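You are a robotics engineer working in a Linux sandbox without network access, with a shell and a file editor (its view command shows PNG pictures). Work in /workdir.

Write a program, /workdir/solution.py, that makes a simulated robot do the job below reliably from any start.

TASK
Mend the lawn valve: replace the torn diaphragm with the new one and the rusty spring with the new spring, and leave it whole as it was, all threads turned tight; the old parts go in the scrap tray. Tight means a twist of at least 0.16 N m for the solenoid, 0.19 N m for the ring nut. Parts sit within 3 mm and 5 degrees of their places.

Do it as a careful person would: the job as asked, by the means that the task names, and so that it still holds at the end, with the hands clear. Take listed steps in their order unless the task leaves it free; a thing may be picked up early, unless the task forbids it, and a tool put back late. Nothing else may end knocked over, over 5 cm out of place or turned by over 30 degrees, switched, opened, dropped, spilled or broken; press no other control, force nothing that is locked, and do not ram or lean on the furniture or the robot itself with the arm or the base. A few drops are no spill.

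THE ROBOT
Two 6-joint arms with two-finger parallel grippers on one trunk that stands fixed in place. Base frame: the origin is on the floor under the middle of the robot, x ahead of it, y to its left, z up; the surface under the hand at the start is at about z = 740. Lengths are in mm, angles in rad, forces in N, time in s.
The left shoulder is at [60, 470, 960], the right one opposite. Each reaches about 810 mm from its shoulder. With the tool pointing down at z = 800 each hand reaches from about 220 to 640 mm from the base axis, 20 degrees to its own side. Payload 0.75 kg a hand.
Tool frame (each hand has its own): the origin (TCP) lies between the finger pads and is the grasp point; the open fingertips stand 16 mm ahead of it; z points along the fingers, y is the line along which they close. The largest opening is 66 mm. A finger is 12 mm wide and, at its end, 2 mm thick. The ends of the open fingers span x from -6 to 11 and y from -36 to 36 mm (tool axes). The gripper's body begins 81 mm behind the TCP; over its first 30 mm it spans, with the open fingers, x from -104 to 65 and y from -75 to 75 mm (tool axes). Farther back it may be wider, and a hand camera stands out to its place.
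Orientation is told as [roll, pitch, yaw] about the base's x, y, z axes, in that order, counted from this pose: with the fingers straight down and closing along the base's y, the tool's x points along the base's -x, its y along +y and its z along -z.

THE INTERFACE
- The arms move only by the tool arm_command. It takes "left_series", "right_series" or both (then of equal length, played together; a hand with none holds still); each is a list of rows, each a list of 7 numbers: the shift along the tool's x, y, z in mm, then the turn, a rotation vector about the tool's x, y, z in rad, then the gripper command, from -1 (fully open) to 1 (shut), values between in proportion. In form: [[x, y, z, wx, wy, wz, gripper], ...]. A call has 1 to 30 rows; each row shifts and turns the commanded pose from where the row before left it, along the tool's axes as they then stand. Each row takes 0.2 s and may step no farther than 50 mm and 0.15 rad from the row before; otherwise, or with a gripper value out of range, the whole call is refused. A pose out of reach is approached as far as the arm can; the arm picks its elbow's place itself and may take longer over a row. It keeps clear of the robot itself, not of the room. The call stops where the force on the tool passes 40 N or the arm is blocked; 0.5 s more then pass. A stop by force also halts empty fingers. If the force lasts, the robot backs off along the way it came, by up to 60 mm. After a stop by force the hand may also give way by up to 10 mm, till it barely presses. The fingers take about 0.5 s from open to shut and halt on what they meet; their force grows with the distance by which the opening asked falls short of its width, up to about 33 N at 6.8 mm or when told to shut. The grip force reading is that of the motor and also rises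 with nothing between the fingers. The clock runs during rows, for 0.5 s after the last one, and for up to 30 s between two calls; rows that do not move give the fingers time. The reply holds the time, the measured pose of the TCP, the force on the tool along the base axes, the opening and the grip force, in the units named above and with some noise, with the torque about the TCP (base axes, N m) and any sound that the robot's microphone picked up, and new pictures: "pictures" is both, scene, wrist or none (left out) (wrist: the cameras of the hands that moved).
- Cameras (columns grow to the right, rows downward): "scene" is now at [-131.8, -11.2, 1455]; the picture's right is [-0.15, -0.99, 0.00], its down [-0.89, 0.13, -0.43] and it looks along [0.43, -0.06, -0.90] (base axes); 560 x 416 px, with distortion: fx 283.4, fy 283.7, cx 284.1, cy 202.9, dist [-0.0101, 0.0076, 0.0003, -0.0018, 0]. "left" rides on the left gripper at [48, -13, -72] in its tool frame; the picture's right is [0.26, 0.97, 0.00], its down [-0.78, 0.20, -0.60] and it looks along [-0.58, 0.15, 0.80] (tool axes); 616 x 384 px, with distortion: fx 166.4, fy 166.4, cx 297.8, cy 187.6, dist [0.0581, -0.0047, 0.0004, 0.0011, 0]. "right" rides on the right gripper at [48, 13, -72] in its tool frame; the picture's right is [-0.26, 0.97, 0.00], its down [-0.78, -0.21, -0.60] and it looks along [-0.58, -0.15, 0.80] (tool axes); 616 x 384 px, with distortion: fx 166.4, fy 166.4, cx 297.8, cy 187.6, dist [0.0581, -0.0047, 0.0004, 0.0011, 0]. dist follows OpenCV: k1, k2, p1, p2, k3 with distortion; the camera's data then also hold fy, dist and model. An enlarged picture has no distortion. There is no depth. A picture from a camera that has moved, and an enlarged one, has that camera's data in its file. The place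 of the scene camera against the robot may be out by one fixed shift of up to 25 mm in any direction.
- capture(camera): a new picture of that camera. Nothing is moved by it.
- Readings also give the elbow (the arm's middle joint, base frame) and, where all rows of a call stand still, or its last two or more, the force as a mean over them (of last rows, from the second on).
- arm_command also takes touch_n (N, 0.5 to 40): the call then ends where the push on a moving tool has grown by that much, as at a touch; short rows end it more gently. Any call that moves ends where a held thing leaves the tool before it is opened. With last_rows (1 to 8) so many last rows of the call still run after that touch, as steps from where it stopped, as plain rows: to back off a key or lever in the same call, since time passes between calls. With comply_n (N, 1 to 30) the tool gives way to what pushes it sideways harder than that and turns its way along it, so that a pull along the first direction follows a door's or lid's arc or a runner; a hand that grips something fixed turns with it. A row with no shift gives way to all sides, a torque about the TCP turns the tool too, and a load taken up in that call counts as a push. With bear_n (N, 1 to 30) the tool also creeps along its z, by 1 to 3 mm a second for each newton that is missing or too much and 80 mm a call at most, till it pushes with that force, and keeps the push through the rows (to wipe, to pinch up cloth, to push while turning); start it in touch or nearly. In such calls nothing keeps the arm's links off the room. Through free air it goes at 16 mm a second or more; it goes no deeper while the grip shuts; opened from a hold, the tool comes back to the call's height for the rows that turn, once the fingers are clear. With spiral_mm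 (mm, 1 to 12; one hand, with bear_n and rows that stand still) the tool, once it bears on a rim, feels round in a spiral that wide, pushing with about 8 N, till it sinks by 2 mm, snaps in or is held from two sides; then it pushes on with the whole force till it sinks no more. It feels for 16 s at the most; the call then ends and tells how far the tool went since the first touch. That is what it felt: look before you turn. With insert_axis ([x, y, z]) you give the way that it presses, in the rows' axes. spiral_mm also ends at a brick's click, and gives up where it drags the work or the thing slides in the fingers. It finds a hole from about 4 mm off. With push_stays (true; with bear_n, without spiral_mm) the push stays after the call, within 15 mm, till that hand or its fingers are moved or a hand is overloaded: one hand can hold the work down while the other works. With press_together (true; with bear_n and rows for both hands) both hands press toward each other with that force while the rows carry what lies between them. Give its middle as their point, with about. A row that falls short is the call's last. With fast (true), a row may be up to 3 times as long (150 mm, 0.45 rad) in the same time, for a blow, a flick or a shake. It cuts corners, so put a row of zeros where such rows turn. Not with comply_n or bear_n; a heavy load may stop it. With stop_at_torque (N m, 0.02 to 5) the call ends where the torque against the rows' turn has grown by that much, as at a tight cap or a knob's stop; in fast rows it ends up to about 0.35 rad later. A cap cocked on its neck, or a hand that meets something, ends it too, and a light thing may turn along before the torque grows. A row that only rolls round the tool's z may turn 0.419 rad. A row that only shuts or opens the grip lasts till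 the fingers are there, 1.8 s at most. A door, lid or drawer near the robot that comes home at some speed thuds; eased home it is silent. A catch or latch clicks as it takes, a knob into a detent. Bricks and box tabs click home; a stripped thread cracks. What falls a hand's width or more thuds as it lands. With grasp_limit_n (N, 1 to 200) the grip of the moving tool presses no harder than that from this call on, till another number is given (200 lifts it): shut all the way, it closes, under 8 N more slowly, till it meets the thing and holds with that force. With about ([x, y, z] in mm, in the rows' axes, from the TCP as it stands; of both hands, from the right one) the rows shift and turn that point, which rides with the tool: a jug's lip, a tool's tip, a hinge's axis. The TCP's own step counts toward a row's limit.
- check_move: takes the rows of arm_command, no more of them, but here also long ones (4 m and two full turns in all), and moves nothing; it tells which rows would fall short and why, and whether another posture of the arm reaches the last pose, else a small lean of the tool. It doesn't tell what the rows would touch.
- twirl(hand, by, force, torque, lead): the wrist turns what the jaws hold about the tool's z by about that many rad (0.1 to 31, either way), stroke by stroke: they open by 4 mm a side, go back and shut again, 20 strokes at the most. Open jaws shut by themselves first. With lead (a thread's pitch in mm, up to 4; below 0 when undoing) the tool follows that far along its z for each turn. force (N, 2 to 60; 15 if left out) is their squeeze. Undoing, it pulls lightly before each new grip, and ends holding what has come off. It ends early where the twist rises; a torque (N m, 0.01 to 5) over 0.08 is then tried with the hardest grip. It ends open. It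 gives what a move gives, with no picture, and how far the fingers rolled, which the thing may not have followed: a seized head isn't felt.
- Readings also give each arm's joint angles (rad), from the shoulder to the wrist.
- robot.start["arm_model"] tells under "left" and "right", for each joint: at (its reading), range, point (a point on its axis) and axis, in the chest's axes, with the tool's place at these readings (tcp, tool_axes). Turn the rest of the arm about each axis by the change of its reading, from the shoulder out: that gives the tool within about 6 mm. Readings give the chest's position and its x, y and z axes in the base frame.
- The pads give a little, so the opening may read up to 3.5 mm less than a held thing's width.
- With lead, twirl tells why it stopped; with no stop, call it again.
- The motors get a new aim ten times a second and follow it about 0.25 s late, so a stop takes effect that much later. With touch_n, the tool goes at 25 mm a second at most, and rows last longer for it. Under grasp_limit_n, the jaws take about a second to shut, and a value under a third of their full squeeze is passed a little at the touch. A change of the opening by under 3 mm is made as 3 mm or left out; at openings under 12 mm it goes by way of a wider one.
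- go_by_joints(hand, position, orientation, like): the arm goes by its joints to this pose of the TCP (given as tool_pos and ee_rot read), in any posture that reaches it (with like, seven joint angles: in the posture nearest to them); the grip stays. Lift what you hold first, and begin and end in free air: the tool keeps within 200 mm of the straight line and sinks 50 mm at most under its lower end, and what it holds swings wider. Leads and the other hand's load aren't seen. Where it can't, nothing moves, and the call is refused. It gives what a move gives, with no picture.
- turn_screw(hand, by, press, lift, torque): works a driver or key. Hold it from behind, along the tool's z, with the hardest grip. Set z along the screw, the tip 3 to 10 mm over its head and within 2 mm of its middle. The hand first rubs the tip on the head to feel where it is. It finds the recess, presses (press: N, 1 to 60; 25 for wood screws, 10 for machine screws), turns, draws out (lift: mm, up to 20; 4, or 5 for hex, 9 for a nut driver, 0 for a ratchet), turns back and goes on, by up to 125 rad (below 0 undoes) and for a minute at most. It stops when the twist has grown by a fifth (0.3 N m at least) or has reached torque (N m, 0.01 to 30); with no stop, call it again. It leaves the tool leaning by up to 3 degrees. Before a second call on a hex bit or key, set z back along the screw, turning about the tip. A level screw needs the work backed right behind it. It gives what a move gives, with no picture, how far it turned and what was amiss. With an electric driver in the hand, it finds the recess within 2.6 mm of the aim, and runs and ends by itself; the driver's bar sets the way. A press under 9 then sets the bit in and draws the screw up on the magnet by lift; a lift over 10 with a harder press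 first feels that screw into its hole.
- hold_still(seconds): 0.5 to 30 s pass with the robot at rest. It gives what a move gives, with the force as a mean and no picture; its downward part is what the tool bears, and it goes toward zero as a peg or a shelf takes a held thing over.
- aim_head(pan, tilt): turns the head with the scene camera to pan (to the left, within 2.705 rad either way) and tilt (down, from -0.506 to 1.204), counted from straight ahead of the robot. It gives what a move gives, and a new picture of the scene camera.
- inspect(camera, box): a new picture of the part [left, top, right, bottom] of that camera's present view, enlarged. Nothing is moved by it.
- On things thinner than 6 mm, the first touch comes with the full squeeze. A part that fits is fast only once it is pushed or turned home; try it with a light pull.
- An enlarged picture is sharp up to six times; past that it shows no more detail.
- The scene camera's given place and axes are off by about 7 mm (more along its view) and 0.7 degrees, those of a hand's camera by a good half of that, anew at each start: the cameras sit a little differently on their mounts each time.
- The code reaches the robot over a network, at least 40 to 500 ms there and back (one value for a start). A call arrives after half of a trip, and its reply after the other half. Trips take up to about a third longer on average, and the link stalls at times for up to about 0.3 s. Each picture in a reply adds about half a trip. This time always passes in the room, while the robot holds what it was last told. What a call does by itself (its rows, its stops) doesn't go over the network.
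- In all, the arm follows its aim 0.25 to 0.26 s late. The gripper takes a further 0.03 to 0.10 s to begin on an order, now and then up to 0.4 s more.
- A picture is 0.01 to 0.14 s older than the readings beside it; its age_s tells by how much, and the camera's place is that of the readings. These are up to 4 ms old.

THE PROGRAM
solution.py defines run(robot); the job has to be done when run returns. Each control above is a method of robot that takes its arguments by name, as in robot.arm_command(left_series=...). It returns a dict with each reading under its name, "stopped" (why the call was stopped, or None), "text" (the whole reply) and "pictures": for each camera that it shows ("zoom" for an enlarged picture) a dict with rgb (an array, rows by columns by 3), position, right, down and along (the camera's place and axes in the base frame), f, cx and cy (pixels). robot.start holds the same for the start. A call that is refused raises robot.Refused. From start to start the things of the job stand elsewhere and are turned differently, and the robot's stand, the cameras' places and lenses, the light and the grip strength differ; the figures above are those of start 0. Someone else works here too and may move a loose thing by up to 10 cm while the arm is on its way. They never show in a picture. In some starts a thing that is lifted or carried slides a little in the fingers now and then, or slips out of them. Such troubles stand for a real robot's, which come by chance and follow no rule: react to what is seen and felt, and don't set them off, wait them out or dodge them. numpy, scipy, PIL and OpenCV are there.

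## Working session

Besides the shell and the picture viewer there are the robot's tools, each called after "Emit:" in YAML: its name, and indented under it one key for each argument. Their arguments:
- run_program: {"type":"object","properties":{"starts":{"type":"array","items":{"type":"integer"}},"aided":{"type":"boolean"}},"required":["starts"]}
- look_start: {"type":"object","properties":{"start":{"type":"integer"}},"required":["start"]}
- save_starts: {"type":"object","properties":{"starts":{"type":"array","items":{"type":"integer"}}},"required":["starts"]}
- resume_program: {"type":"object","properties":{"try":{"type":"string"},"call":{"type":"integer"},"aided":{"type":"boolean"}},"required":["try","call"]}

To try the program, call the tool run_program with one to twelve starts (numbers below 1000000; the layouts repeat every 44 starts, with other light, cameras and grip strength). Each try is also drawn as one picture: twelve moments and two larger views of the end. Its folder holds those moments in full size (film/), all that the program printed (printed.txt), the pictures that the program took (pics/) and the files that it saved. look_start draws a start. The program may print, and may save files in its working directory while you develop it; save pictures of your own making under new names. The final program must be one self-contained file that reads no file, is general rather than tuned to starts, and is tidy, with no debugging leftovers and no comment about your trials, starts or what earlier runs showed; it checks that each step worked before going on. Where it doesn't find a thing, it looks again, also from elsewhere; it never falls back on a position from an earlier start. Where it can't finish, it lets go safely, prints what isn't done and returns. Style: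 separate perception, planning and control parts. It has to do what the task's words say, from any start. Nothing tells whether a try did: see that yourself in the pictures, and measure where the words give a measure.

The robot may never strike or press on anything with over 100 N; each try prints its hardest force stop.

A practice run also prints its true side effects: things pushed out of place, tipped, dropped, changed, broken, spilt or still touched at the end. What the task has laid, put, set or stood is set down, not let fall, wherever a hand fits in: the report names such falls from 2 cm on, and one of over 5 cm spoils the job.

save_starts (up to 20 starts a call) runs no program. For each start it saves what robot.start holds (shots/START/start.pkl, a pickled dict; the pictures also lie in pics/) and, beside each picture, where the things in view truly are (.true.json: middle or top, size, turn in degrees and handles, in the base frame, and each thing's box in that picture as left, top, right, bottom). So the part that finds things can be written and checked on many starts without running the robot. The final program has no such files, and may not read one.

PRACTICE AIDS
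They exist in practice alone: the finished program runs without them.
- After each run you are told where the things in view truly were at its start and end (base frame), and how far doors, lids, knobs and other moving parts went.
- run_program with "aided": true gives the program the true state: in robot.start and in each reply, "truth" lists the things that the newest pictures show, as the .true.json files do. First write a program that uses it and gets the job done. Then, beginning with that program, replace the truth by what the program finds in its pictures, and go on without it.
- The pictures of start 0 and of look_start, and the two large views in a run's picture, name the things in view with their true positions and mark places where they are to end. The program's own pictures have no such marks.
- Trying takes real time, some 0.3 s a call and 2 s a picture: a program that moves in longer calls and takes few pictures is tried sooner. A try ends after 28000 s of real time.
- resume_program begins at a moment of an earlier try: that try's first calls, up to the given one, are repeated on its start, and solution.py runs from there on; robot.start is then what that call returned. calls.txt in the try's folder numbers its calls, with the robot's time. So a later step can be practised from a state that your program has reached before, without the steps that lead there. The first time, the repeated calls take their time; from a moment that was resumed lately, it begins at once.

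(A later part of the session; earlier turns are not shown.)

```bash
cd /workdir && sed -n 330,620p src/g_job.py
```

```text
            if not self.turn_nut(hand.roll, -2 * hand.ROLL_END, may_stop=True, stop_at_torque=0.8):
                raise Trouble('the ring nut sticks')
        hand.grip(OPEN)
        self.rise(hand)

    def insert(self, part):
        hand = self.worker
        self.over_valve(part)
        self.check_hold(hand)
        for offset in ((0, 0), (0, 0), (1.5, 0), (-1.5, 0), (0, 1.5), (0, -1.5)):
            hand.move(self.at_valve(part, part.entry + 16), step=20)
            self.check_hold(hand)
            self.recheck_valve()
            if not is_straight(hand.hold):
                return
            foot, aside = hand.hold.pose.p, np.r_[offset, 0]
            hand.settle(self.at_valve(part, part.entry + 4).shifted(aside), 0.6, 2.0, foot)
            if hand.lower(self.at_valve(part, part.seat - 1).shifted(aside), foot, steer=7) < 4:
                self.let_go(hand)
                self.bench.forget(part, self.bench.valve.p)
                return
        raise Trouble(f'the {part.name} does not go in')

    # ---- picking up and setting down

    def note_hold(self, hand, part, pose):
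        """The fingers have closed on a part that had this pose, and so have centred and straightened it between them."""
        local = hand.pose().inverse() @ pose
        axis, pinch = unit(local.axis * [1, 0, 1]), local.at(UP * part.pinch) * [1, 0, 1]
        if axis[2] > 0 and part in SPRINGS:
            axis, pinch = -axis, local.at(UP * (part.height - part.pinch)) * [1, 0, 1]
        self.bench.forget(part, pose.p)
        hand.hold = Hold(part, Pose(pinch - axis * part.pinch, np.column_stack([np.cross([0, 1, 0], axis), [0, 1, 0], axis])))

    def check_hold(self, hand):
        part, held = hand.hold
        view = hand.look((hand.pose() @ held).at(corners(UP * part.height / 2, [part.radius + 5] * 2 + [part.height / 2 + 5])))
        found = fit_held(view, part, held, hand.width)
        if found.share > 0.5:
            hand.hold = Hold(part, found.pose)

    def two_looks(self, hand, part, pose, roll):
        box = corners(middle_of(part, pose), [part.radius + 14] * 2 + [part.height / 2 + 5])
        views = [hand.look(box)]
        if roll:
            hand.roll(-roll)
            views.append(hand.look(box))
        return views

    def best_grasp(self, hand, part, options):
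        self.go_home(self.other(hand))
        for _, tool in options[:12]:
            if hand.can_take(Pose(at_height(tool.p, self.level + TRAVEL_HEIGHT), tool.R), hover(tool, part), tool):
                return tool
        return None

    def side_look(self, hand, part, tool):
        """A roll from which the hand, over a grasp, gets a second view of the part."""
        above = hover(tool, part)
        for roll in (1.6, -1.6, 0.9, -0.9):
            rolled = above @ Pose(np.zeros(3), turn(UP * roll))
            if (abs(hand.joints_for(above)[5] - roll) < hand.ROLL_END
                    and np.isfinite(crowding(rolled, part.opening, self.bench.obstacles(part), self.level))
                    and not DECK.hides((rolled @ hand.mount).p, corners(tool.at(PAD), 0.6 * part.radius)).any()
                    and hand.can_take(above, rolled)):
                return roll
        return 0

    def pick(self, part, liked):
        """Pick up a loose part, with the liked hand unless the other holds it much better.

        Where the part turns out to lie otherwise than was thought, only its place is put right."""
        bench, pose = self.bench, self.bench.places[part]
        options = {hand: grasps(hand, bench, part, pose) for hand in self.hands}
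        able = sorted((hand for hand in self.hands if options[hand]),
                      key=lambda hand: options[hand][0][0] + (hand is not liked) * (1.2 if liked is self.worker else 9))
        hand, tool = next(((h, t) for h in able for t in [self.best_grasp(h, part, options[h])] if t), (None, None))
        bench.forget(part, pose.p)
        if not tool:
            raise Trouble(f'neither hand can get at the {part.name}')
        hand.opening = part.opening
        if hand not in self.out or apart(hand.pose().p, hover(tool, part).p) > 40:
            self.travel(hand, hover(tool, part))
        roll = self.side_look(hand, part, tool)
        hand.move(hover(tool, part) @ Pose(np.zeros(3), turn(UP * roll)), step=20)
        found = fit_part(self.two_looks(hand, part, pose, roll), part, pose, 16)
        if found.share < 0.5:
            return
        shift = middle_of(part, found.pose) - middle_of(part, pose)
        axis = found.pose.axis * (np.sign(found.pose.axis @ pose.axis) if part in SPRINGS else 1)
        if norm(shift) > 6 or angle_between(axis, pose.axis) > 0.12:
            bench.places[part] = found.pose
            return
        tool = Pose(middle_of(part, found.pose), swing(pose.axis, axis)) @ tool.shifted(-middle_of(part, pose))
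        hand.settle(tool.shifted(-tool.axis * (part.height - part.pinch + 9)), 1.5, 2.5)
        hand.settle(tool, 0.8, 1.3)
        self.squeeze(hand, part)
        self.note_hold(hand, part, found.pose)
        hand.move(hand.pose().shifted(UP * 30), step=12)
        self.rise(hand)
        self.check_hold(hand)

    def take(self, part, liked):
        if part in self.bench.inside:
            self.take_out(part)
        else:
            self.pick(part, liked)

    def let_go(self, hand):
        part, held = hand.hold
        self.bench.places[part], hand.hold = hand.pose() @ held, None
        hand.grip(part.opening)
        hand.move(hand.pose().shifted(UP * (part.height - part.pinch + 12)), step=12)

    def release_for(self, hand, place):
        self.go_home(self.other(hand))
        for tool in releases(hand, self.bench, place)[:4]:
            if hand.can_take(Pose(at_height(tool.p, self.level + TRAVEL_HEIGHT), tool.R), tool):
                return tool
        return None

    def set_down(self, hand, places, doubt):
        """Stand the held part at the first of the places that the hand gets at.

        It feels for the ground up to doubt mm under where that should be."""
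        part = hand.hold.part
        place, tool = next(((p, t) for p in places for t in [self.release_for(hand, p)] if t), (None, None))
        if not tool:
            raise Trouble(f'there is no place in reach for the {part.name}')
        self.bench.spoilt.append(place)
        stood = upright(tool @ hand.hold.pose)
        self.travel(hand, tool)
        hand.move(tool.shifted(UP * 35))
        self.check_hold(hand)
        tool, foot = stood @ hand.hold.pose.inverse(), hand.hold.pose.p
        hand.settle(tool.shifted(UP * 11), 3, 2.5, foot)
        hand.lower(tool.shifted(-UP * doubt), foot)
        self.let_go(hand)
        self.bench.places[part] = Pose(at_height(self.bench.places[part].p, place[2]))
        self.bench.spoilt.pop()

    def put_aside(self, hand, fetcher):
        self.set_down(hand, free_places(self.bench, hand.hold.part, hand, fetcher, self.other(hand))[:8], 9)

    def put_in_tray(self, hand):
        part = hand.hold.part
        self.find_tray()
        self.set_down(hand, tray_places(self.bench, hand), 3)
        self.look_again(hand, part)

    def look_again(self, hand, part):
        """See whether a part and the tray are where they are thought to be."""
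        pose = self.bench.places[part]
        self.find_tray()
        self.bench.forget(part, pose.p)
        if hand in self.out:
            self.find_at(hand, part, pose)

    # ---- the steps: each does the next thing that is needed, and tells whether it is complete

    def open_valve(self):
        self.locate(BONNET)
        place = self.bench.places.get(BONNET)
        if place and apart(place.p, self.bench.valve.p) > 75:
            return True
        if self.holder():
            self.put_aside(self.holder(), self.worker)
        elif BONNET in self.bench.inside and self.bench.undone < NUT_THREAD + 1.5:
            self.unscrew_nut()
        else:
            self.take(BONNET, self.worker)
        return False

    def scrap(self, part):
        self.locate(part)
        place, hand = self.bench.places.get(part), self.holder()
        if place and self.bench.in_tray(middle_of(part, place), 0.8 * part.radius):
            return True
        nearest = min(self.hands, key=lambda h: apart(h.shoulder, self.bench.tray.p))
        if not hand:
            self.take(part, nearest)
        elif hand is nearest:
            self.put_in_tray(hand)
        else:
            self.put_aside(hand, nearest)
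        return False

    def put_in(self, part):
        self.locate(part)
        hand = self.holder()
        if part in self.bench.inside:
            self.bench.undone = NUT_THREAD
            return True
        if not hand:
            self.take(part, self.worker)
        elif hand is self.worker and is_straight(hand.hold):
            self.insert(part)
        else:
            self.put_aside(hand, self.worker)
        return False

    def screw_down_nut(self):
        hand, bench, tight = self.worker, self.bench, False
        self.close_in(bench.nut, ON_AXIS)
        while not tight and bench.undone > -9:
            self.grip_to_turn(bench.nut, hand.ROLL_END)
            hand.move(hand.pose().shifted(-UP * 3), step=10)
            easy = min(bench.undone - 1.2, hand.aim[5] + hand.ROLL_END)
            free = easy <= 0 or self.turn_nut(hand.roll, easy, 0.3, may_stop=True, stop_at_torque=0.25)
            if not free or hand.aim[5] > 0.1 - hand.ROLL_END:
                tight = self.turn_nut(hand.screw_home, NUT_TORQUE, 0.025)
        hand.grip(OPEN)
        self.rise(hand)
        if not tight:
            bench.undone = NUT_THREAD
            raise Trouble('the ring nut does not take its thread')
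        if bench.undone > 3:
            self.unscrew_nut()
            bench.undone = NUT_THREAD
            raise Trouble('the ring nut binds before it is down')
        return True

    def tighten_solenoid(self):
        hand = self.worker
        self.close_in(BONNET, ON_AXIS)
        for angle in (hand.aim[5], hand.ROLL_END, hand.ROLL_END):
            self.grip_to_turn(BONNET, angle)
            if hand.screw_home(SOLENOID_TORQUE, 0.007):
                hand.grip(BONNET.opening)
                self.rise(hand)
                return True
        raise Trouble('the solenoid does not get tight')

    def check_valve(self):
        self.bench.forget(BONNET, self.bench.valve.p)
        self.find_in_valve(BONNET)
        if BONNET not in self.bench.inside:
            raise Trouble('the bonnet is not seen to sit right')
        return True

    def clear_hands(self):
        for hand in self.hands:
            self.go_home(hand)
        return True

    def steps(self):
        return [
            ('find the valve', self.get_bearings),
            ('find the spares and the scrap tray', self.take_stock),
            ('bring the valve within easy reach', self.draw_near),
            ('take off the ring nut and the bonnet', self.open_valve),
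            ('scrap the rusty spring', self.scrap, OLD_SPRING),
            ('scrap the torn diaphragm', self.scrap, OLD_DIAPHRAGM),
            ('put in the new diaphragm', self.put_in, NEW_DIAPHRAGM),
            ('put in the new spring', self.put_in, NEW_SPRING),
            ('put the bonnet back', self.put_in, BONNET),
            ('screw the ring nut tight', self.screw_down_nut),
            ('turn the solenoid tight', self.tighten_solenoid),
            ('check the closed valve', self.check_valve),
            ('take the hands away', self.clear_hands),
        ]

    # ---- when things go wrong

    def back_off(self):
        for hand in list(self.out):
            if not hand.hold and hand.opening == 0:
                hand.grip(min(hand.width + 16, OPEN))
            self.rise(hand)
            hand.rebase()

    def see_through(self, step, *arguments):
        """Repeat a step till it is complete, backing off after each trouble."""
        troubles, shaken = [], False
        for _ in range(24):
            try:
                if shaken:
                    self.back_off()
                shaken = False
                if step(*arguments):
                    return
            except (Trouble, self.link.robot.Refused) as trouble:
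                if isinstance(trouble, Slip):
                    self.bench.forget(trouble.part, trouble.place)
                troubles, shaken = troubles + [trouble], True
                if len(troubles) > 4:
                    raise
                print(f'Trying again: {trouble}.')
        raise Trouble('it does not come to an end')
```

```bash
cd /workdir && ls runs/033_start0 | tr '\n' ' ' | cut -c1-3000; echo; grep -n "torn" runs/033_start0/log.txt | cut -c1-220 | head -50
```

```text
calls.txt film film.png log.txt pics printed.txt solution.py stash_1.pkl stash_2.pkl stash_3.pkl stash_4.pkl stash_5.pkl z_0035_new_diaphragm0.jpg z_0035_new_diaphragm0.pkl z_0040_new_spring0.jpg z_0040_new_spring0.pkl z_0042_plate0.jpg z_0042_plate0.pkl z_0147_held_bonnet0.jpg z_0147_held_bonnet0.pkl z_0147_places.png z_0151_held_bonnet0.jpg z_0151_held_bonnet0.pkl z_0182_held_rusty_spring0.jpg z_0182_held_rusty_spring0.pkl z_0182_places.png z_0186_held_rusty_spring0.jpg z_0186_held_rusty_spring0.pkl z_0208_rusty_spring0.jpg z_0208_rusty_spring0.pkl z_0208_rusty_spring1.jpg z_0208_rusty_spring1.pkl z_0218_held_rusty_spring0.jpg z_0218_held_rusty_spring0.pkl z_0225_held_rusty_spring0.jpg z_0225_held_rusty_spring0.pkl z_0237_rusty_spring0.jpg z_0237_rusty_spring0.pkl z_0256_held_torn_diaphragm0.jpg z_0256_held_torn_diaphragm0.pkl z_0256_places.png z_0260_held_torn_diaphragm0.jpg z_0260_held_torn_diaphragm0.pkl z_0279_torn_diaphragm0.jpg z_0279_torn_diaphragm0.pkl z_0279_torn_diaphragm1.jpg z_0279_torn_diaphragm1.pkl z_0286_held_torn_diaphragm0.jpg z_0286_held_torn_diaphragm0.pkl z_0293_held_torn_diaphragm0.jpg z_0293_held_torn_diaphragm0.pkl z_0306_torn_diaphragm0.jpg z_0306_torn_diaphragm0.pkl z_0310_torn_diaphragm0.jpg z_0310_torn_diaphragm0.pkl z_0311_torn_diaphragm0.jpg z_0311_torn_diaphragm0.pkl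 z_0312_torn_diaphragm0.jpg z_0312_torn_diaphragm0.pkl z_0315_torn_diaphragm0.jpg z_0315_torn_diaphragm0.pkl z_0316_torn_diaphragm0.jpg z_0316_torn_diaphragm0.pkl z_0317_torn_diaphragm0.jpg z_0317_torn_diaphragm0.pkl z_0320_torn_diaphragm0.jpg z_0320_torn_diaphragm0.pkl z_0321_torn_diaphragm0.jpg z_0321_torn_diaphragm0.pkl z_0322_torn_diaphragm0.jpg z_0322_torn_diaphragm0.pkl z_0328_torn_diaphragm0.jpg z_0328_torn_diaphragm0.pkl z_0329_torn_diaphragm0.jpg z_0329_torn_diaphragm0.pkl z_0330_torn_diaphragm0.jpg z_0330_torn_diaphragm0.pkl z_0331_torn_diaphragm0.jpg z_0331_torn_diaphragm0.pkl z_0332_torn_diaphragm0.jpg z_0332_torn_diaphragm0.pkl z_0333_torn_diaphragm0.jpg z_0333_torn_diaphragm0.pkl z_0334_torn_diaphragm0.jpg z_0334_torn_diaphragm0.pkl z_0335_torn_diaphragm0.jpg z_0335_torn_diaphragm0.pkl z_0336_torn_diaphragm0.jpg z_0336_torn_diaphragm0.pkl z_0340_torn_diaphragm0.jpg z_0340_torn_diaphragm0.pkl z_0341_torn_diaphragm0.jpg z_0341_torn_diaphragm0.pkl z_0342_torn_diaphragm0.jpg z_0342_torn_diaphragm0.pkl z_0345_torn_diaphragm0.jpg z_0345_torn_diaphragm0.pkl z_0346_torn_diaphragm0.jpg z_0346_torn_diaphragm0.pkl z_0347_torn_diaphragm0.jpg z_0347_torn_diaphragm0.pkl z_0350_torn_diaphragm0.jpg z_0350_torn_diaphragm0.pkl z_0351_torn_diaphragm0.jpg z_0351_torn_diaphragm0.pkl z_0352_torn_diaphragm0.jpg z_0352_torn_diaphragm0.pkl z_0356_torn_diaphragm0.jpg z_0356_torn_diaphragm0.pkl z_0357_torn_diaphragm0.jpg z_0357_torn_diaphragm0.pkl z_0358_torn_diaphragm0.jpg z_0358_torn_diaphragm0.pkl z_0361_torn_diaphragm0.jpg z_0361_torn_diaphragm0.pkl z_0362_torn_diaphragm0.jpg z_0362_torn_diaphragm0.pkl z_0363_torn_diaphragm0.jpg z_0363_torn_diaphragm0.pkl z_036

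74:[ 237  362] #### step 5 scrap the torn diaphragm
75:[ 237  362] > take_out torn diaphragm
79:[ 256  393]  fit_held torn diaphragm pinch [ 0.8 -0.1 11. ] d [-0.6 -0.1  0.6] lean -0.9 was 0.1 share 0.88 81 w 11.2 T[302, -10, 920] y-60.0 t1
80:[ 256  393] places torn diaphragm [[416, 44], [252, 128]]
82:[ 260  400]  fit_held torn diaphragm pinch [ 0.8 -0.1 10.8] d [-0.1 -0.1 -0.2] lean -1.1 was -0.9 share 0.94 83 w 11.2 T[421, 38, 786] y45.0 t2
85:[ 270  414] > pick torn diaphragm right
87:[ 279  431]  fit_part torn diaphragm 2 [415.6  42.8 751.4] d [-0.4 -0.3 -1.2] tilt [0.1 0.2] share 0.71 259 T[418, 38, 750] y44.0 t0
89:[ 286  442]  fit_held torn diaphragm pinch [-0.2 -0.8 13.7] d [-2.6 -0.8  2.2] lean -9.9 was -11.5 share 0.70 79 w 11.4 T[417, 37, 917] y44.0 t4
93:[ 293  452]  fit_held torn diaphragm pinch [-3.4 -0.6 15.4] d [-3.2  0.2  1.7] lean -15.7 was -9.9 share 0.70 77 w 11.4 T[367, -287, 792] y30.0 t1
98:[ 306  468] fit_part torn diaphragm 1 [ 362.8 -289.5  760.3] d [-5.  -4.5  3.8] tilt [ 3.3 -6.8] share 0.58 112 T[364, -291, 754] y29.0 t0
100:[ 310  472] fit_part torn diaphragm 1 [ 397.3 -518.9  742.6] d [-10.7   3.1  -9.9] tilt [-15.2 -16.7] share 0.42 132 T[364, -291, 754] y29.0 t0
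101:[ 311  472] fit_part torn diaphragm 1 [ 532.8 -473.4  759.1] d [10.8  2.6  6.6] tilt [-0.  0.] share 0.17 126 T[364, -291, 754] y29.0 t0
102:[ 312  472] fit_part torn diaphragm 1 [ 420.4 -439.2  747.2] d [-9.6 -1.2 -5.3] tilt [ 0. -0.] share 0.08 132 T[364, -291, 754] y29.0 t0
103:[ 315  477] fit_part torn diaphragm 1 [ 212.6 -193.8  749.6] d [ 0.6 -5.8 -2.9] tilt [  3.4 -11.9] share 0.42 124 T[364, -291, 754] y29.0 t0
104:[ 316  477] fit_part torn diaphragm 1 [379.5 -74.4 755.2] d [-4.5 -6.4  2.6] tilt [ -5.6 -22.3] share 0.38 124 T[364, -291, 754] y29.0 t0
105:[ 317  477] fit_part torn diaphragm 1 [530.6 190.  752.5] d [-5.4 -0.  -0. ] tilt [-18.2  11.8] share 0.31 124 T[364, -291, 754] y29.0 t0
106:[ 320  484] fit_part torn diaphragm 1 [ 397.8 -521.9  741.5] d [  1.8   4.1 -11. ] tilt [15.2 13.9] share 0.47 101 T[364, -291, 754] y29.0 t0
107:[ 321  484] fit_part torn diaphragm 1 [ 224.9 -199.   768.4] d [12.9 -3.  15.9] tilt [-13.8 -22.2] share 0.46 124 T[364, -291, 754] y29.0 t0
108:[ 322  484] fit_part torn diaphragm 1 [ 738.7 -331.4  761.3] d [ 10.7 -11.4   8.8] tilt [20.3  2.6] share 0.18 124 T[364, -291, 754] y29.0 t0
109:[ 328  494] fit_part torn diaphragm 1 [ 424.7 -528.   760.4] d [10.7 -6.   7.9] tilt [ 2.3 18.4] share 0.46 125 T[364, -291, 754] y29.0 t0
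110:[ 329  494] fit_part torn diaphragm 1 [ 528.7 -465.8  753.9] d [ 2.7 10.2  1.4] tilt [-0. -0.] share 0.17 125 T[364, -291, 754] y29.0 t0
111:[ 330  494] fit_part torn diaphragm 1 [596.2 116.  750.7] d [ 2.2 12.  -1.8] tilt [0.1 0.2] share 0.30 125 T[364, -291, 754] y29.0 t0
112:[ 331  494] fit_part torn diaphragm 1 [ 526.3 -553.7  753.7] d [0.3 8.3 1.2] tilt [ 8.1 12.5] share 0.40 124 T[364, -291, 754] y29.0 t0
113:[ 332  494] fit_part torn diaphragm 1 [ 591.2 -290.2  748.7] d [-0.8 -2.2 -3.8] tilt [-3.8  7.5] share 0.41 124 T[364, -291, 754] y29.0 t0
114:[ 333  494] fit_part torn diaphragm 1 [ 380.8 -642.2  749.7] d [10.8  1.8 -2.8] tilt [47.9 -1.2] share 0.27 132 T[364, -291, 754] y29.0 t0
115:[ 334  494] fit_part torn diaphragm 1 [ 414.8 -416.3  743.3] d [-11.2  19.7  -9.2] tilt [-11.3  21.7] share 0.27 124 T[364, -291, 754] y29.0 t0
116:[ 335  494] fit_part torn diaphragm 1 [ 602.4 -176.7  759.1] d [ 10.4 -14.7   6.5] tilt [ 0.  -0.1] share 0.19 125 T[364, -291, 754] y29.0 t0
117:[ 336  494] fit_part torn diaphragm 1 [277.5  76.  738.3] d [-14.5  -6.  -14.2] tilt [22.7 18.6] share 0.37 124 T[364, -291, 754] y29.0 t0
118:[ 340  507] fit_part torn diaphragm 1 [584.1 118.8 748.7] d [ 2.1  4.8 -3.8] tilt [-1.4 35.4] share 0.41 126 T[364, -291, 754] y29.0 t0
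119:[ 341  507] fit_part torn diaphragm 1 [336.7 581.2 746.5] d [ 8.7 -2.8 -6. ] tilt [-50.6  -0.1] share 0.25 132 T[364, -291, 754] y29.0 t0
120:[ 342  507] fit_part torn diaphragm 1 [235.7  57.5 753.6] d [5.7 3.5 1.1] tilt [12.2 17.8] share 0.52 73 T[364, -291, 754] y29.0 t0
121:[ 345  512] fit_part torn diaphragm 1 [407.1 717.9 750.9] d [21.1 -4.1 -1.6] tilt [-16.4  -1. ] share 0.32 56 T[364, -291, 754] y29.0 t0
122:[ 346  512] fit_part torn diaphragm 1 [211.9 563.2 742.6] d [ -2.1 -14.8  -9.9] tilt [-17.3  14.7] share 0.31 96 T[364, -291, 754] y29.0 t0
123:[ 347  512] fit_part torn diaphragm 1 [205.2 733.9 758.5] d [-8.8  7.9  6. ] tilt [  5.6 -21.4] share 0.34 124 T[364, -291, 754] y29.0 t0
124:[ 350  518] fit_part torn diaphragm 1 [ 209.4 -217.6  757.7] d [ -8.6 -13.6   5.2] tilt [-0.3  0.4] share 0.46 124 T[364, -291, 754] y29.0 t0
125:[ 351  518] fit_part torn diaphragm 1 [243.6  54.2 745.2] d [ 9.6  2.2 -7.3] tilt [13.1 -7.2] share 0.34 124 T[364, -291, 754] y29.0 t0
126:[ 352  518] fit_part torn diaphragm 1 [291.6  73.  758.2] d [-10.4 -15.    5.7] tilt [-22.5  11.9] share 0.33 132 T[364, -291, 754] y29.0 t0
127:[ 356  528] fit_part torn diaphragm 1 [588.9 117.4 756.5] d [ 4.9 11.4  4. ] tilt [0.1 0. ] share 0.35 124 T[364, -291, 754] y29.0 t0
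128:[ 357  528] fit_part torn diaphragm 1 [287.4  71.4 754.9] d [-10.6 -14.6   2.4] tilt [ -1.7 -11.7] share 0.31 132 T[364, -291, 754] y29.0 t0
129:[ 358  528] fit_part torn diaphragm 1 [ 732.8 -374.3  758.1] d [16.8  3.7  5.5] tilt [-2.  27.1] share 0.42 124 T[364, -291, 754] y29.0 t0
130:[ 361  534] fit_part torn diaphragm 1 [410.5 681.4 752.6] d [2.5 1.4 0.1] tilt [-23.2  -1.1] share 0.56 132 T[364, -291, 754] y29.0 t0
131:[ 362  534] fit_part torn diaphragm 1 [289.7  73.9 736.2] d [ -6.3  -8.1 -16.4] tilt [22.7  2.1] share 0.38 132 T[364, -291, 754] y29.0 t0
132:[ 363  534] fit_part torn diaphragm 1 [230.2  54.8 753.4] d [-3.8  8.8  0.9] tilt [18.9  7.7] share 0.30 132 T[364, -291, 754] y29.0 t0
133:[ 366  540] fit_part torn diaphragm 1 [ 209.9 -179.7  754.8] d [-4.1 20.3  2.3] tilt [11.6  7.5] share 0.44 124 T[364, -291, 754] y29.0 t0
134:[ 367  540] fit_part torn diaphragm 1 [234.   43.4 757.2] d [ 2.  -2.6  4.7] tilt [32.6 10.4] share 0.32 125 T[364, -291, 754] y29.0 t0
135:[ 368  540] fit_part torn diaphragm 1 [287.1  70.9 753.1] d [-10.9 -11.1   0.6] tilt [10.8 13.3] share 0.38 132 T[364, -291, 754] y29.0 t0
136:[ 372  550] fit_part torn diaphragm 1 [477.1 622.2 722.1] d [  3.1  44.2 -30.4] tilt [-0.9 -0. ] share 0.57 124 T[364, -291, 754] y29.0 t0
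137:[ 373  550] fit_part torn diaphragm 1 [675.5  90.6 755.7] d [ -2.5 -17.4   3.2] tilt [-11.5 -20.6] share 0.21 72 T[364, -291, 754] y29.0 t0
138:[ 374  550] fit_part torn diaphragm 1 [294.7  80.8 737.3] d [-11.3  12.8 -15.2] tilt [ 22.9 -22. ] share 0.32 123 T[364, -291, 754] y29.0 t0
139:[ 377  556] fit_part torn diaphragm 1 [283.9 221.6 759.5] d [ 7.9 -2.4  7. ] tilt [-13.2   9. ] share 0.39 132 T[364, -291, 754] y29.0 t0
```

```bash
cd /workdir && cat dev/viz.py mont.py; sed -n 1,200p runs/033_start29/log.txt | cut -c1-200 | head -70
```

```text
from PIL import Image
import pickle, sys, os
np.set_printoptions(precision=2, suppress=True, linewidth=170)
def draw(view, items, scale=2, crop=None):
    im = cv2.resize(view.rgb, None, fx=scale, fy=scale, interpolation=cv2.INTER_CUBIC)
    for shape, pose, col in items:
        pts, px, n, cues = trace(view, shape, pose)
        for p in px:
            cv2.circle(im, tuple(np.round(((p + 0.5) * scale - 0.5) * 16).astype(int)), 20, col, -1, cv2.LINE_AA, 4)
    if crop is not None: im = im[int(crop[1]*scale):int(crop[3]*scale), int(crop[0]*scale):int(crop[2]*scale)]
    return im
def tiles(ims, out, cols=2, scale=1.0):
    sys.path.insert(0, '/workdir'); from mont import mont
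    mont(ims, out, cols, scale)
def rot_of(rpy): return Rotation.from_euler('xyz', rpy).as_matrix() @ TOOL_DOWN
import sys
from PIL import Image
def mont(files,out,cols=2,scale=1.0):
    ims=[Image.open(f).convert('RGB') if isinstance(f,str) else Image.fromarray(f) for f in files]
    ims=[i.resize((int(i.width*scale),int(i.height*scale)),Image.LANCZOS) for i in ims]
    w=max(i.width for i in ims);h=max(i.height for i in ims)
    rows=(len(ims)+cols-1)//cols
    M=Image.new('RGB',(w*cols,h*rows))
    for k,i in enumerate(ims): M.paste(i,((k%cols)*w,(k//cols)*h))
    M.save(out)
if __name__=='__main__':
    mont(sys.argv[4:],sys.argv[1],int(sys.argv[2]),float(sys.argv[3]))
[   0    0] #### step 0 find the valve
[   4    6] whole [439.6  25.4 754.5] tilt [ 0.7 -1.2] share 0.70 T[462, 27, 775] y-81.0 t0
[   4    6] > introduce left 
[   8   11]  whole [484.4  31.2 741.4] tilt [ 3.6 -6.1] share 0.99 T[462, 27, 775] y-81.0 t0
[  14   18] > introduce right 
[  19   28]  whole [450.8  32.7 743.2] tilt [1.3 1.6] share 1.00 T[462, 27, 775] y-81.0 t0
[  25   35] === stash 1 at call 25
[  25   35] #### step 1 find the spares and the scrap tray
[  25   35] > find_tray
[  25   35]  > lookouts 
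[  30   42] > lookouts 
[  35   44] fit_part new diaphragm 1 [471.6 300.4 740.8] d [ 3.6  2.4 -6.3] tilt [ 0.2 -0.2] share 0.98 128 T[460, 309, 758] y-12.0 t0
[  35   44] > lookouts 
[  40   46] fit_part new spring 1 [376.5 371.8 749.4] d [ 2.5 -4.2  0.3] tilt [-56.2 -66.3] share 0.50 64 T[372, 393, 751] y-10.0 t0
[  41   46] fit_part new spring 1 [588.6 249.3 744.3] d [-5.4 -0.7 -4.8] tilt [-1.6  6.7] share 0.39 64 T[372, 393, 751] y-10.0 t0
[  42   46] fit_part new spring 1 [ 225.4 -235.9  744.9] d [-4.6 12.1 -4.2] tilt [-21.3 -95.4] share 0.59 32 T[372, 393, 751] y-10.0 t0
[  43   46] fit_part new spring 1 [ 226.7 -224.7  747.6] d [ -3.3 -12.7  -1.4] tilt [16.4 77.1] share 0.68 34 T[372, 393, 751] y-10.0 t0
[  44   46] fit_part new spring 1 [ 228.7 -302.5  749.6] d [-1.3 -4.5  0.5] tilt [ 2.9 82.6] share 0.49 37 T[372, 393, 751] y-10.0 t0
[  45   46] fit_part new spring 1 [ 227.2 -143.3  747.4] d [-2.8 16.7 -1.7] tilt [ 0. -0.] share 0.53 40 T[372, 393, 751] y-10.0 t0
[  46   46] fit_part new spring 1 [229.9 155.8 749.8] d [-0.1 -4.2  0.7] tilt [-90.6 -20.7] share 0.57 51 T[372, 393, 751] y-10.0 t0
[  47   46] fit_part new spring 1 [223.9 258.3 743.7] d [-8.1  8.3 -5.3] tilt [ 89.3 -35. ] share 0.62 32 T[372, 393, 751] y-10.0 t0
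[  48   46] fit_part new spring 1 [ 352.7 -157.   760. ] d [12.7 -1.  10.9] tilt [-32.5 -82.6] share 0.62 64 T[372, 393, 751] y-10.0 t0
[  52   54] fit_part new spring 1 [398.2 380.  737.9] d [  4.2   2.  -11.2] tilt [-17.6 102.3] share 0.81 64 T[372, 393, 751] y-10.0 t0
[  52   54] === stash 2 at call 52
[  52   54] #### step 2 bring the valve within easy reach
[  54   58] plate [465.   24.6 737.6] d [4.9 8. ] yaw 91.8 share 0.66 94 T[462, 27, 775] y-81.0 t0
[  59   63] plate [463.9  20.7 740. ] d [1.5 0.1] yaw 91.8 share 1.00 90 T[462, 27, 775] y-81.0 t0
[  59   63] plate [461.   20.5 740. ] d [-1.4 -0. ] yaw 91.7 share 1.00 78 T[462, 27, 775] y-81.0 t0
[  59   63] sighted [462.5  20.6 740. ] twist [-7.7  0.4] mount [ 46.9 -13.7 -68.2] [ 0.   0.2 -0.1] dist 603
[  66   76] gripped left [462.1  21.6 820.2] tilt [-3.9 -3.6] w 58.0 33.1 F [-4.2  4.7  0.4] M [0.0, -0.26, -0.06] lag [ -3 -24  29   3 -17   8] q6 0.04
[  75   84] drawn by [-24.   26.8  -0. ] in 9 left [436.8  47.2 820.4] tilt [-4.4 -4.1] w 57.8 32.7 F [-4.   7.1 -0.8] M [-0.52, 0.01, -0.2] lag [-3 -7 -3  1 10  5] q6 0.05
[  79   89] plate [437.8  45.4 740. ] d [ 0.6 -0.7] yaw 92.3 share 1.00 94 T[437, 53, 775] y-81.0 t0
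[  84   94] plate [440.1  47.2 739.7] d [-0.2  0.8] yaw 92.4 share 1.00 91 T[437, 53, 775] y-81.0 t0
[  84   94] plate [439.7  47.  739.7] d [-0.6  0.6] yaw 92.3 share 1.00 93 T[437, 53, 775] y-81.0 t0
[  84   94] sighted [439.9  47.1 739.7] twist [-6.8  0.3] mount [ 46.8 -13.6 -68.3] [ 0.   0.2 -0.1] dist 568
[  84   94] === stash 3 at call 84
[  84   94] #### step 3 take off the ring nut and the bonnet
[  84   94] > unscrew_nut
[  88  103]  plate [439.9  47.3 739.7] d [0.  0.2] yaw 92.3 share 1.00 94 T[437, 53, 775] y-81.0 t0
[  90  104]  plate [440.   47.  739.7] d [ 0.  -0.3] yaw 92.4 share 1.00 64 T[437, 53, 775] y-81.0 t0
[ 105  121]  settle took 12
[ 107  124]  TROUBLE in squeeze the fingers closed to 41 mm, not on the ring nut
[ 109  127] > unscrew_nut
[ 112  136]  plate [438.1  49.2 739.7] d [-1.9  2.3] yaw 93.1 share 0.16 93 T[414, 58, 775] y-88.0 t0
[ 112  136]  > find_valve
[ 112  136]   > lookouts 
[ 116  140]   plate [416.4  55.9 739.7] d [ 0.4 -0.1] yaw 84.5 share 1.00 98 T[414, 58, 775] y-88.0 t0
[ 118  143]  plate [416.2  53.8 739.7] d [-0.2 -2.1] yaw 84.6 share 1.00 96 T[414, 58, 775] y-88.0 t0
[ 120  145]  plate [417.2  52.1 739.7] d [ 1.  -1.7] yaw 84.7 share 1.00 62 T[414, 58, 775] y-88.0 t0
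[ 136  163]  gripped left [416.5  52.4 819.2] tilt [0.3 0.1] w 58.4 33.4 F [ 1.  -0.5  0.2] M [-0.06, 0.11, 0.03] lag [  0 -28 -12   2   4  -4] q6 -2.74
[ 148  177]  plate [417.5  51.9 739.7] d [ 0.3 -0.2] yaw 84.5 share 0.65 52 T[414, 59, 775] y-88.0 t0
[ 157  185]  settle took 9
[ 159  189]  gripped left [417.2  52.1 821.5] tilt [ 0.1 -0.1] w 58.4 33.4 F [ 1.1 -1.5  1. ] M [0.19, 0.14, 0.12] lag [  0 -25 -10  -3  -2  -7] q6 -2.74
[ 172  204]  settle took 11
[ 174  205]  plate [417.3  51.9 739.7] d [-0.2 -0. ] yaw 84.6 share 0.70 54 T[414, 59, 775] y-88.0 t0
[ 184  217]  gripped left [417.2  52.4 826.5] tilt [ 0.2 -0. ] w 58.4 33.3 F [-2.9  2.4  0.7] M [0.03, -0.15, -0.02] lag [ -1 -27  -8  -3   3  -2] q6 -2.74
[ 189  224]  plate [417.3  52.  739.7] d [-0.   0.1] yaw 84.6 share 0.89 56 T[414, 59, 775] y-88.0 t0
[ 193  230]  gripped left [417.6  51.9 828.5] tilt [-0.1 -0.2] w 58.4 33.3 F [0.  0.2 0.6] M [-0.12, -0.01, -0.08] lag [ -1 -22 -10  -3   9  -5] q6 -2.75
[ 196  237] > take_out bonnet
[ 198  242]  plate [416.9  53.3 739.7] d [-0.4  1.3] yaw 84.5 share 1.00 95 T[414, 59, 775] y-88.0 t0
[ 200  243]  plate [416.9  52.8 739.7] d [-0.  -0.5] yaw 84.6 share 1.00 91 T[414, 59, 775] y-88.0 t0
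[ 209  254]  gripped left [419.2  52.8 860.2] tilt [0.1 0.1] w 26.8 33.7 F [-4.1  4.6  0.6] M [-0.06, -0.14, -0.03] lag [  1 -22 -11  -1   0   1] q6 0.81
[ 213  257]  fit_held bonnet pinch [ 0.6  0.2 13.3] d [-1.7  0.2  1.8] lean -0.7 was 0.1 share 0.96 102 w 26.8 T[412, 61, 893] y-88.0 t0
[ 213  257] places bonnet [[560, 176], [384, 224], [620, 520], [408, 540]]
[ 213  257] > set_down left  
[ 217  262]  fit_held bonnet pinch [ 0.6  0.1 13.5] d [-0.  -0.1  0.2] lean -1.0 was -0.7 share 0.97 102 w 26.8 T[558, 180, 799] y-113.0 t1
[ 226  270]  lowered short 7.9 in 8 calls, off [ 3.4 -3.5]
[ 226  270]   left [562.8 172.3 797.1] tilt [-0.3 -1.8] w 26.8 32.9 F [0.  0.4 6.2] M [-0.01, 0.26, 0.02] lag [ -5 -16   1   1  -2   3] q6 0.06
[ 228  273] === stash 4 at call 228
[ 228  273] #### step 4 scrap the rusty spring
```

```bash
cd /workdir && sed -n 86,112p runs/033_start29/calls.txt | cut -c1-260; cat runs/033_start29/printed.txt | head -30 | cut -c1-300
```

```text
86 101.6 s arm_command
87 102.7 s arm_command
88 102.9 s inspect
89 104.4 s arm_command
90 104.6 s inspect
91 105.8 s arm_command
92 106.8 s arm_command
93 109.5 s arm_command
94 110.6 s arm_command
95 111.5 s arm_command
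96 112.5 s arm_command
97 113.6 s arm_command
98 114.5 s arm_command
99 115.3 s arm_command
100 116.2 s arm_command
101 117.3 s arm_command
102 118.4 s arm_command
103 119.2 s arm_command
104 120.1 s arm_command
105 121.0 s arm_command
106 123.0 s arm_command
107 124.5 s arm_command
108 126.1 s arm_command
109 127.1 s go_by_joints
110 133.8 s arm_command
111 135.9 s arm_command
112 136.1 s inspect
Trying again: the fingers closed to 41 mm, not on the ring nut.
Trying again: the left arm was stopped: it fell short.
steps done at 828 s, 725 calls
```

```bash
cd /workdir && python3 mont.py /tmp/m.png 3 0.75 runs/033_start0/z_0279_torn_diaphragm0.jpg runs/033_start0/z_0279_torn_diaphragm1.jpg runs/033_start0/z_0286_held_torn_diaphragm0.jpg runs/033_start0/z_0293_held_torn_diaphragm0.jpg runs/033_start0/z_0306_torn_diaphragm0.jpg runs/033_start0/z_0237_rusty_spring0.jpg; ls runs/033_start*/z_*torn*.pkl | wc -l;  ls runs/033_start*/z_*rusty*.pkl | wc -l
```

```text
1132
64
```

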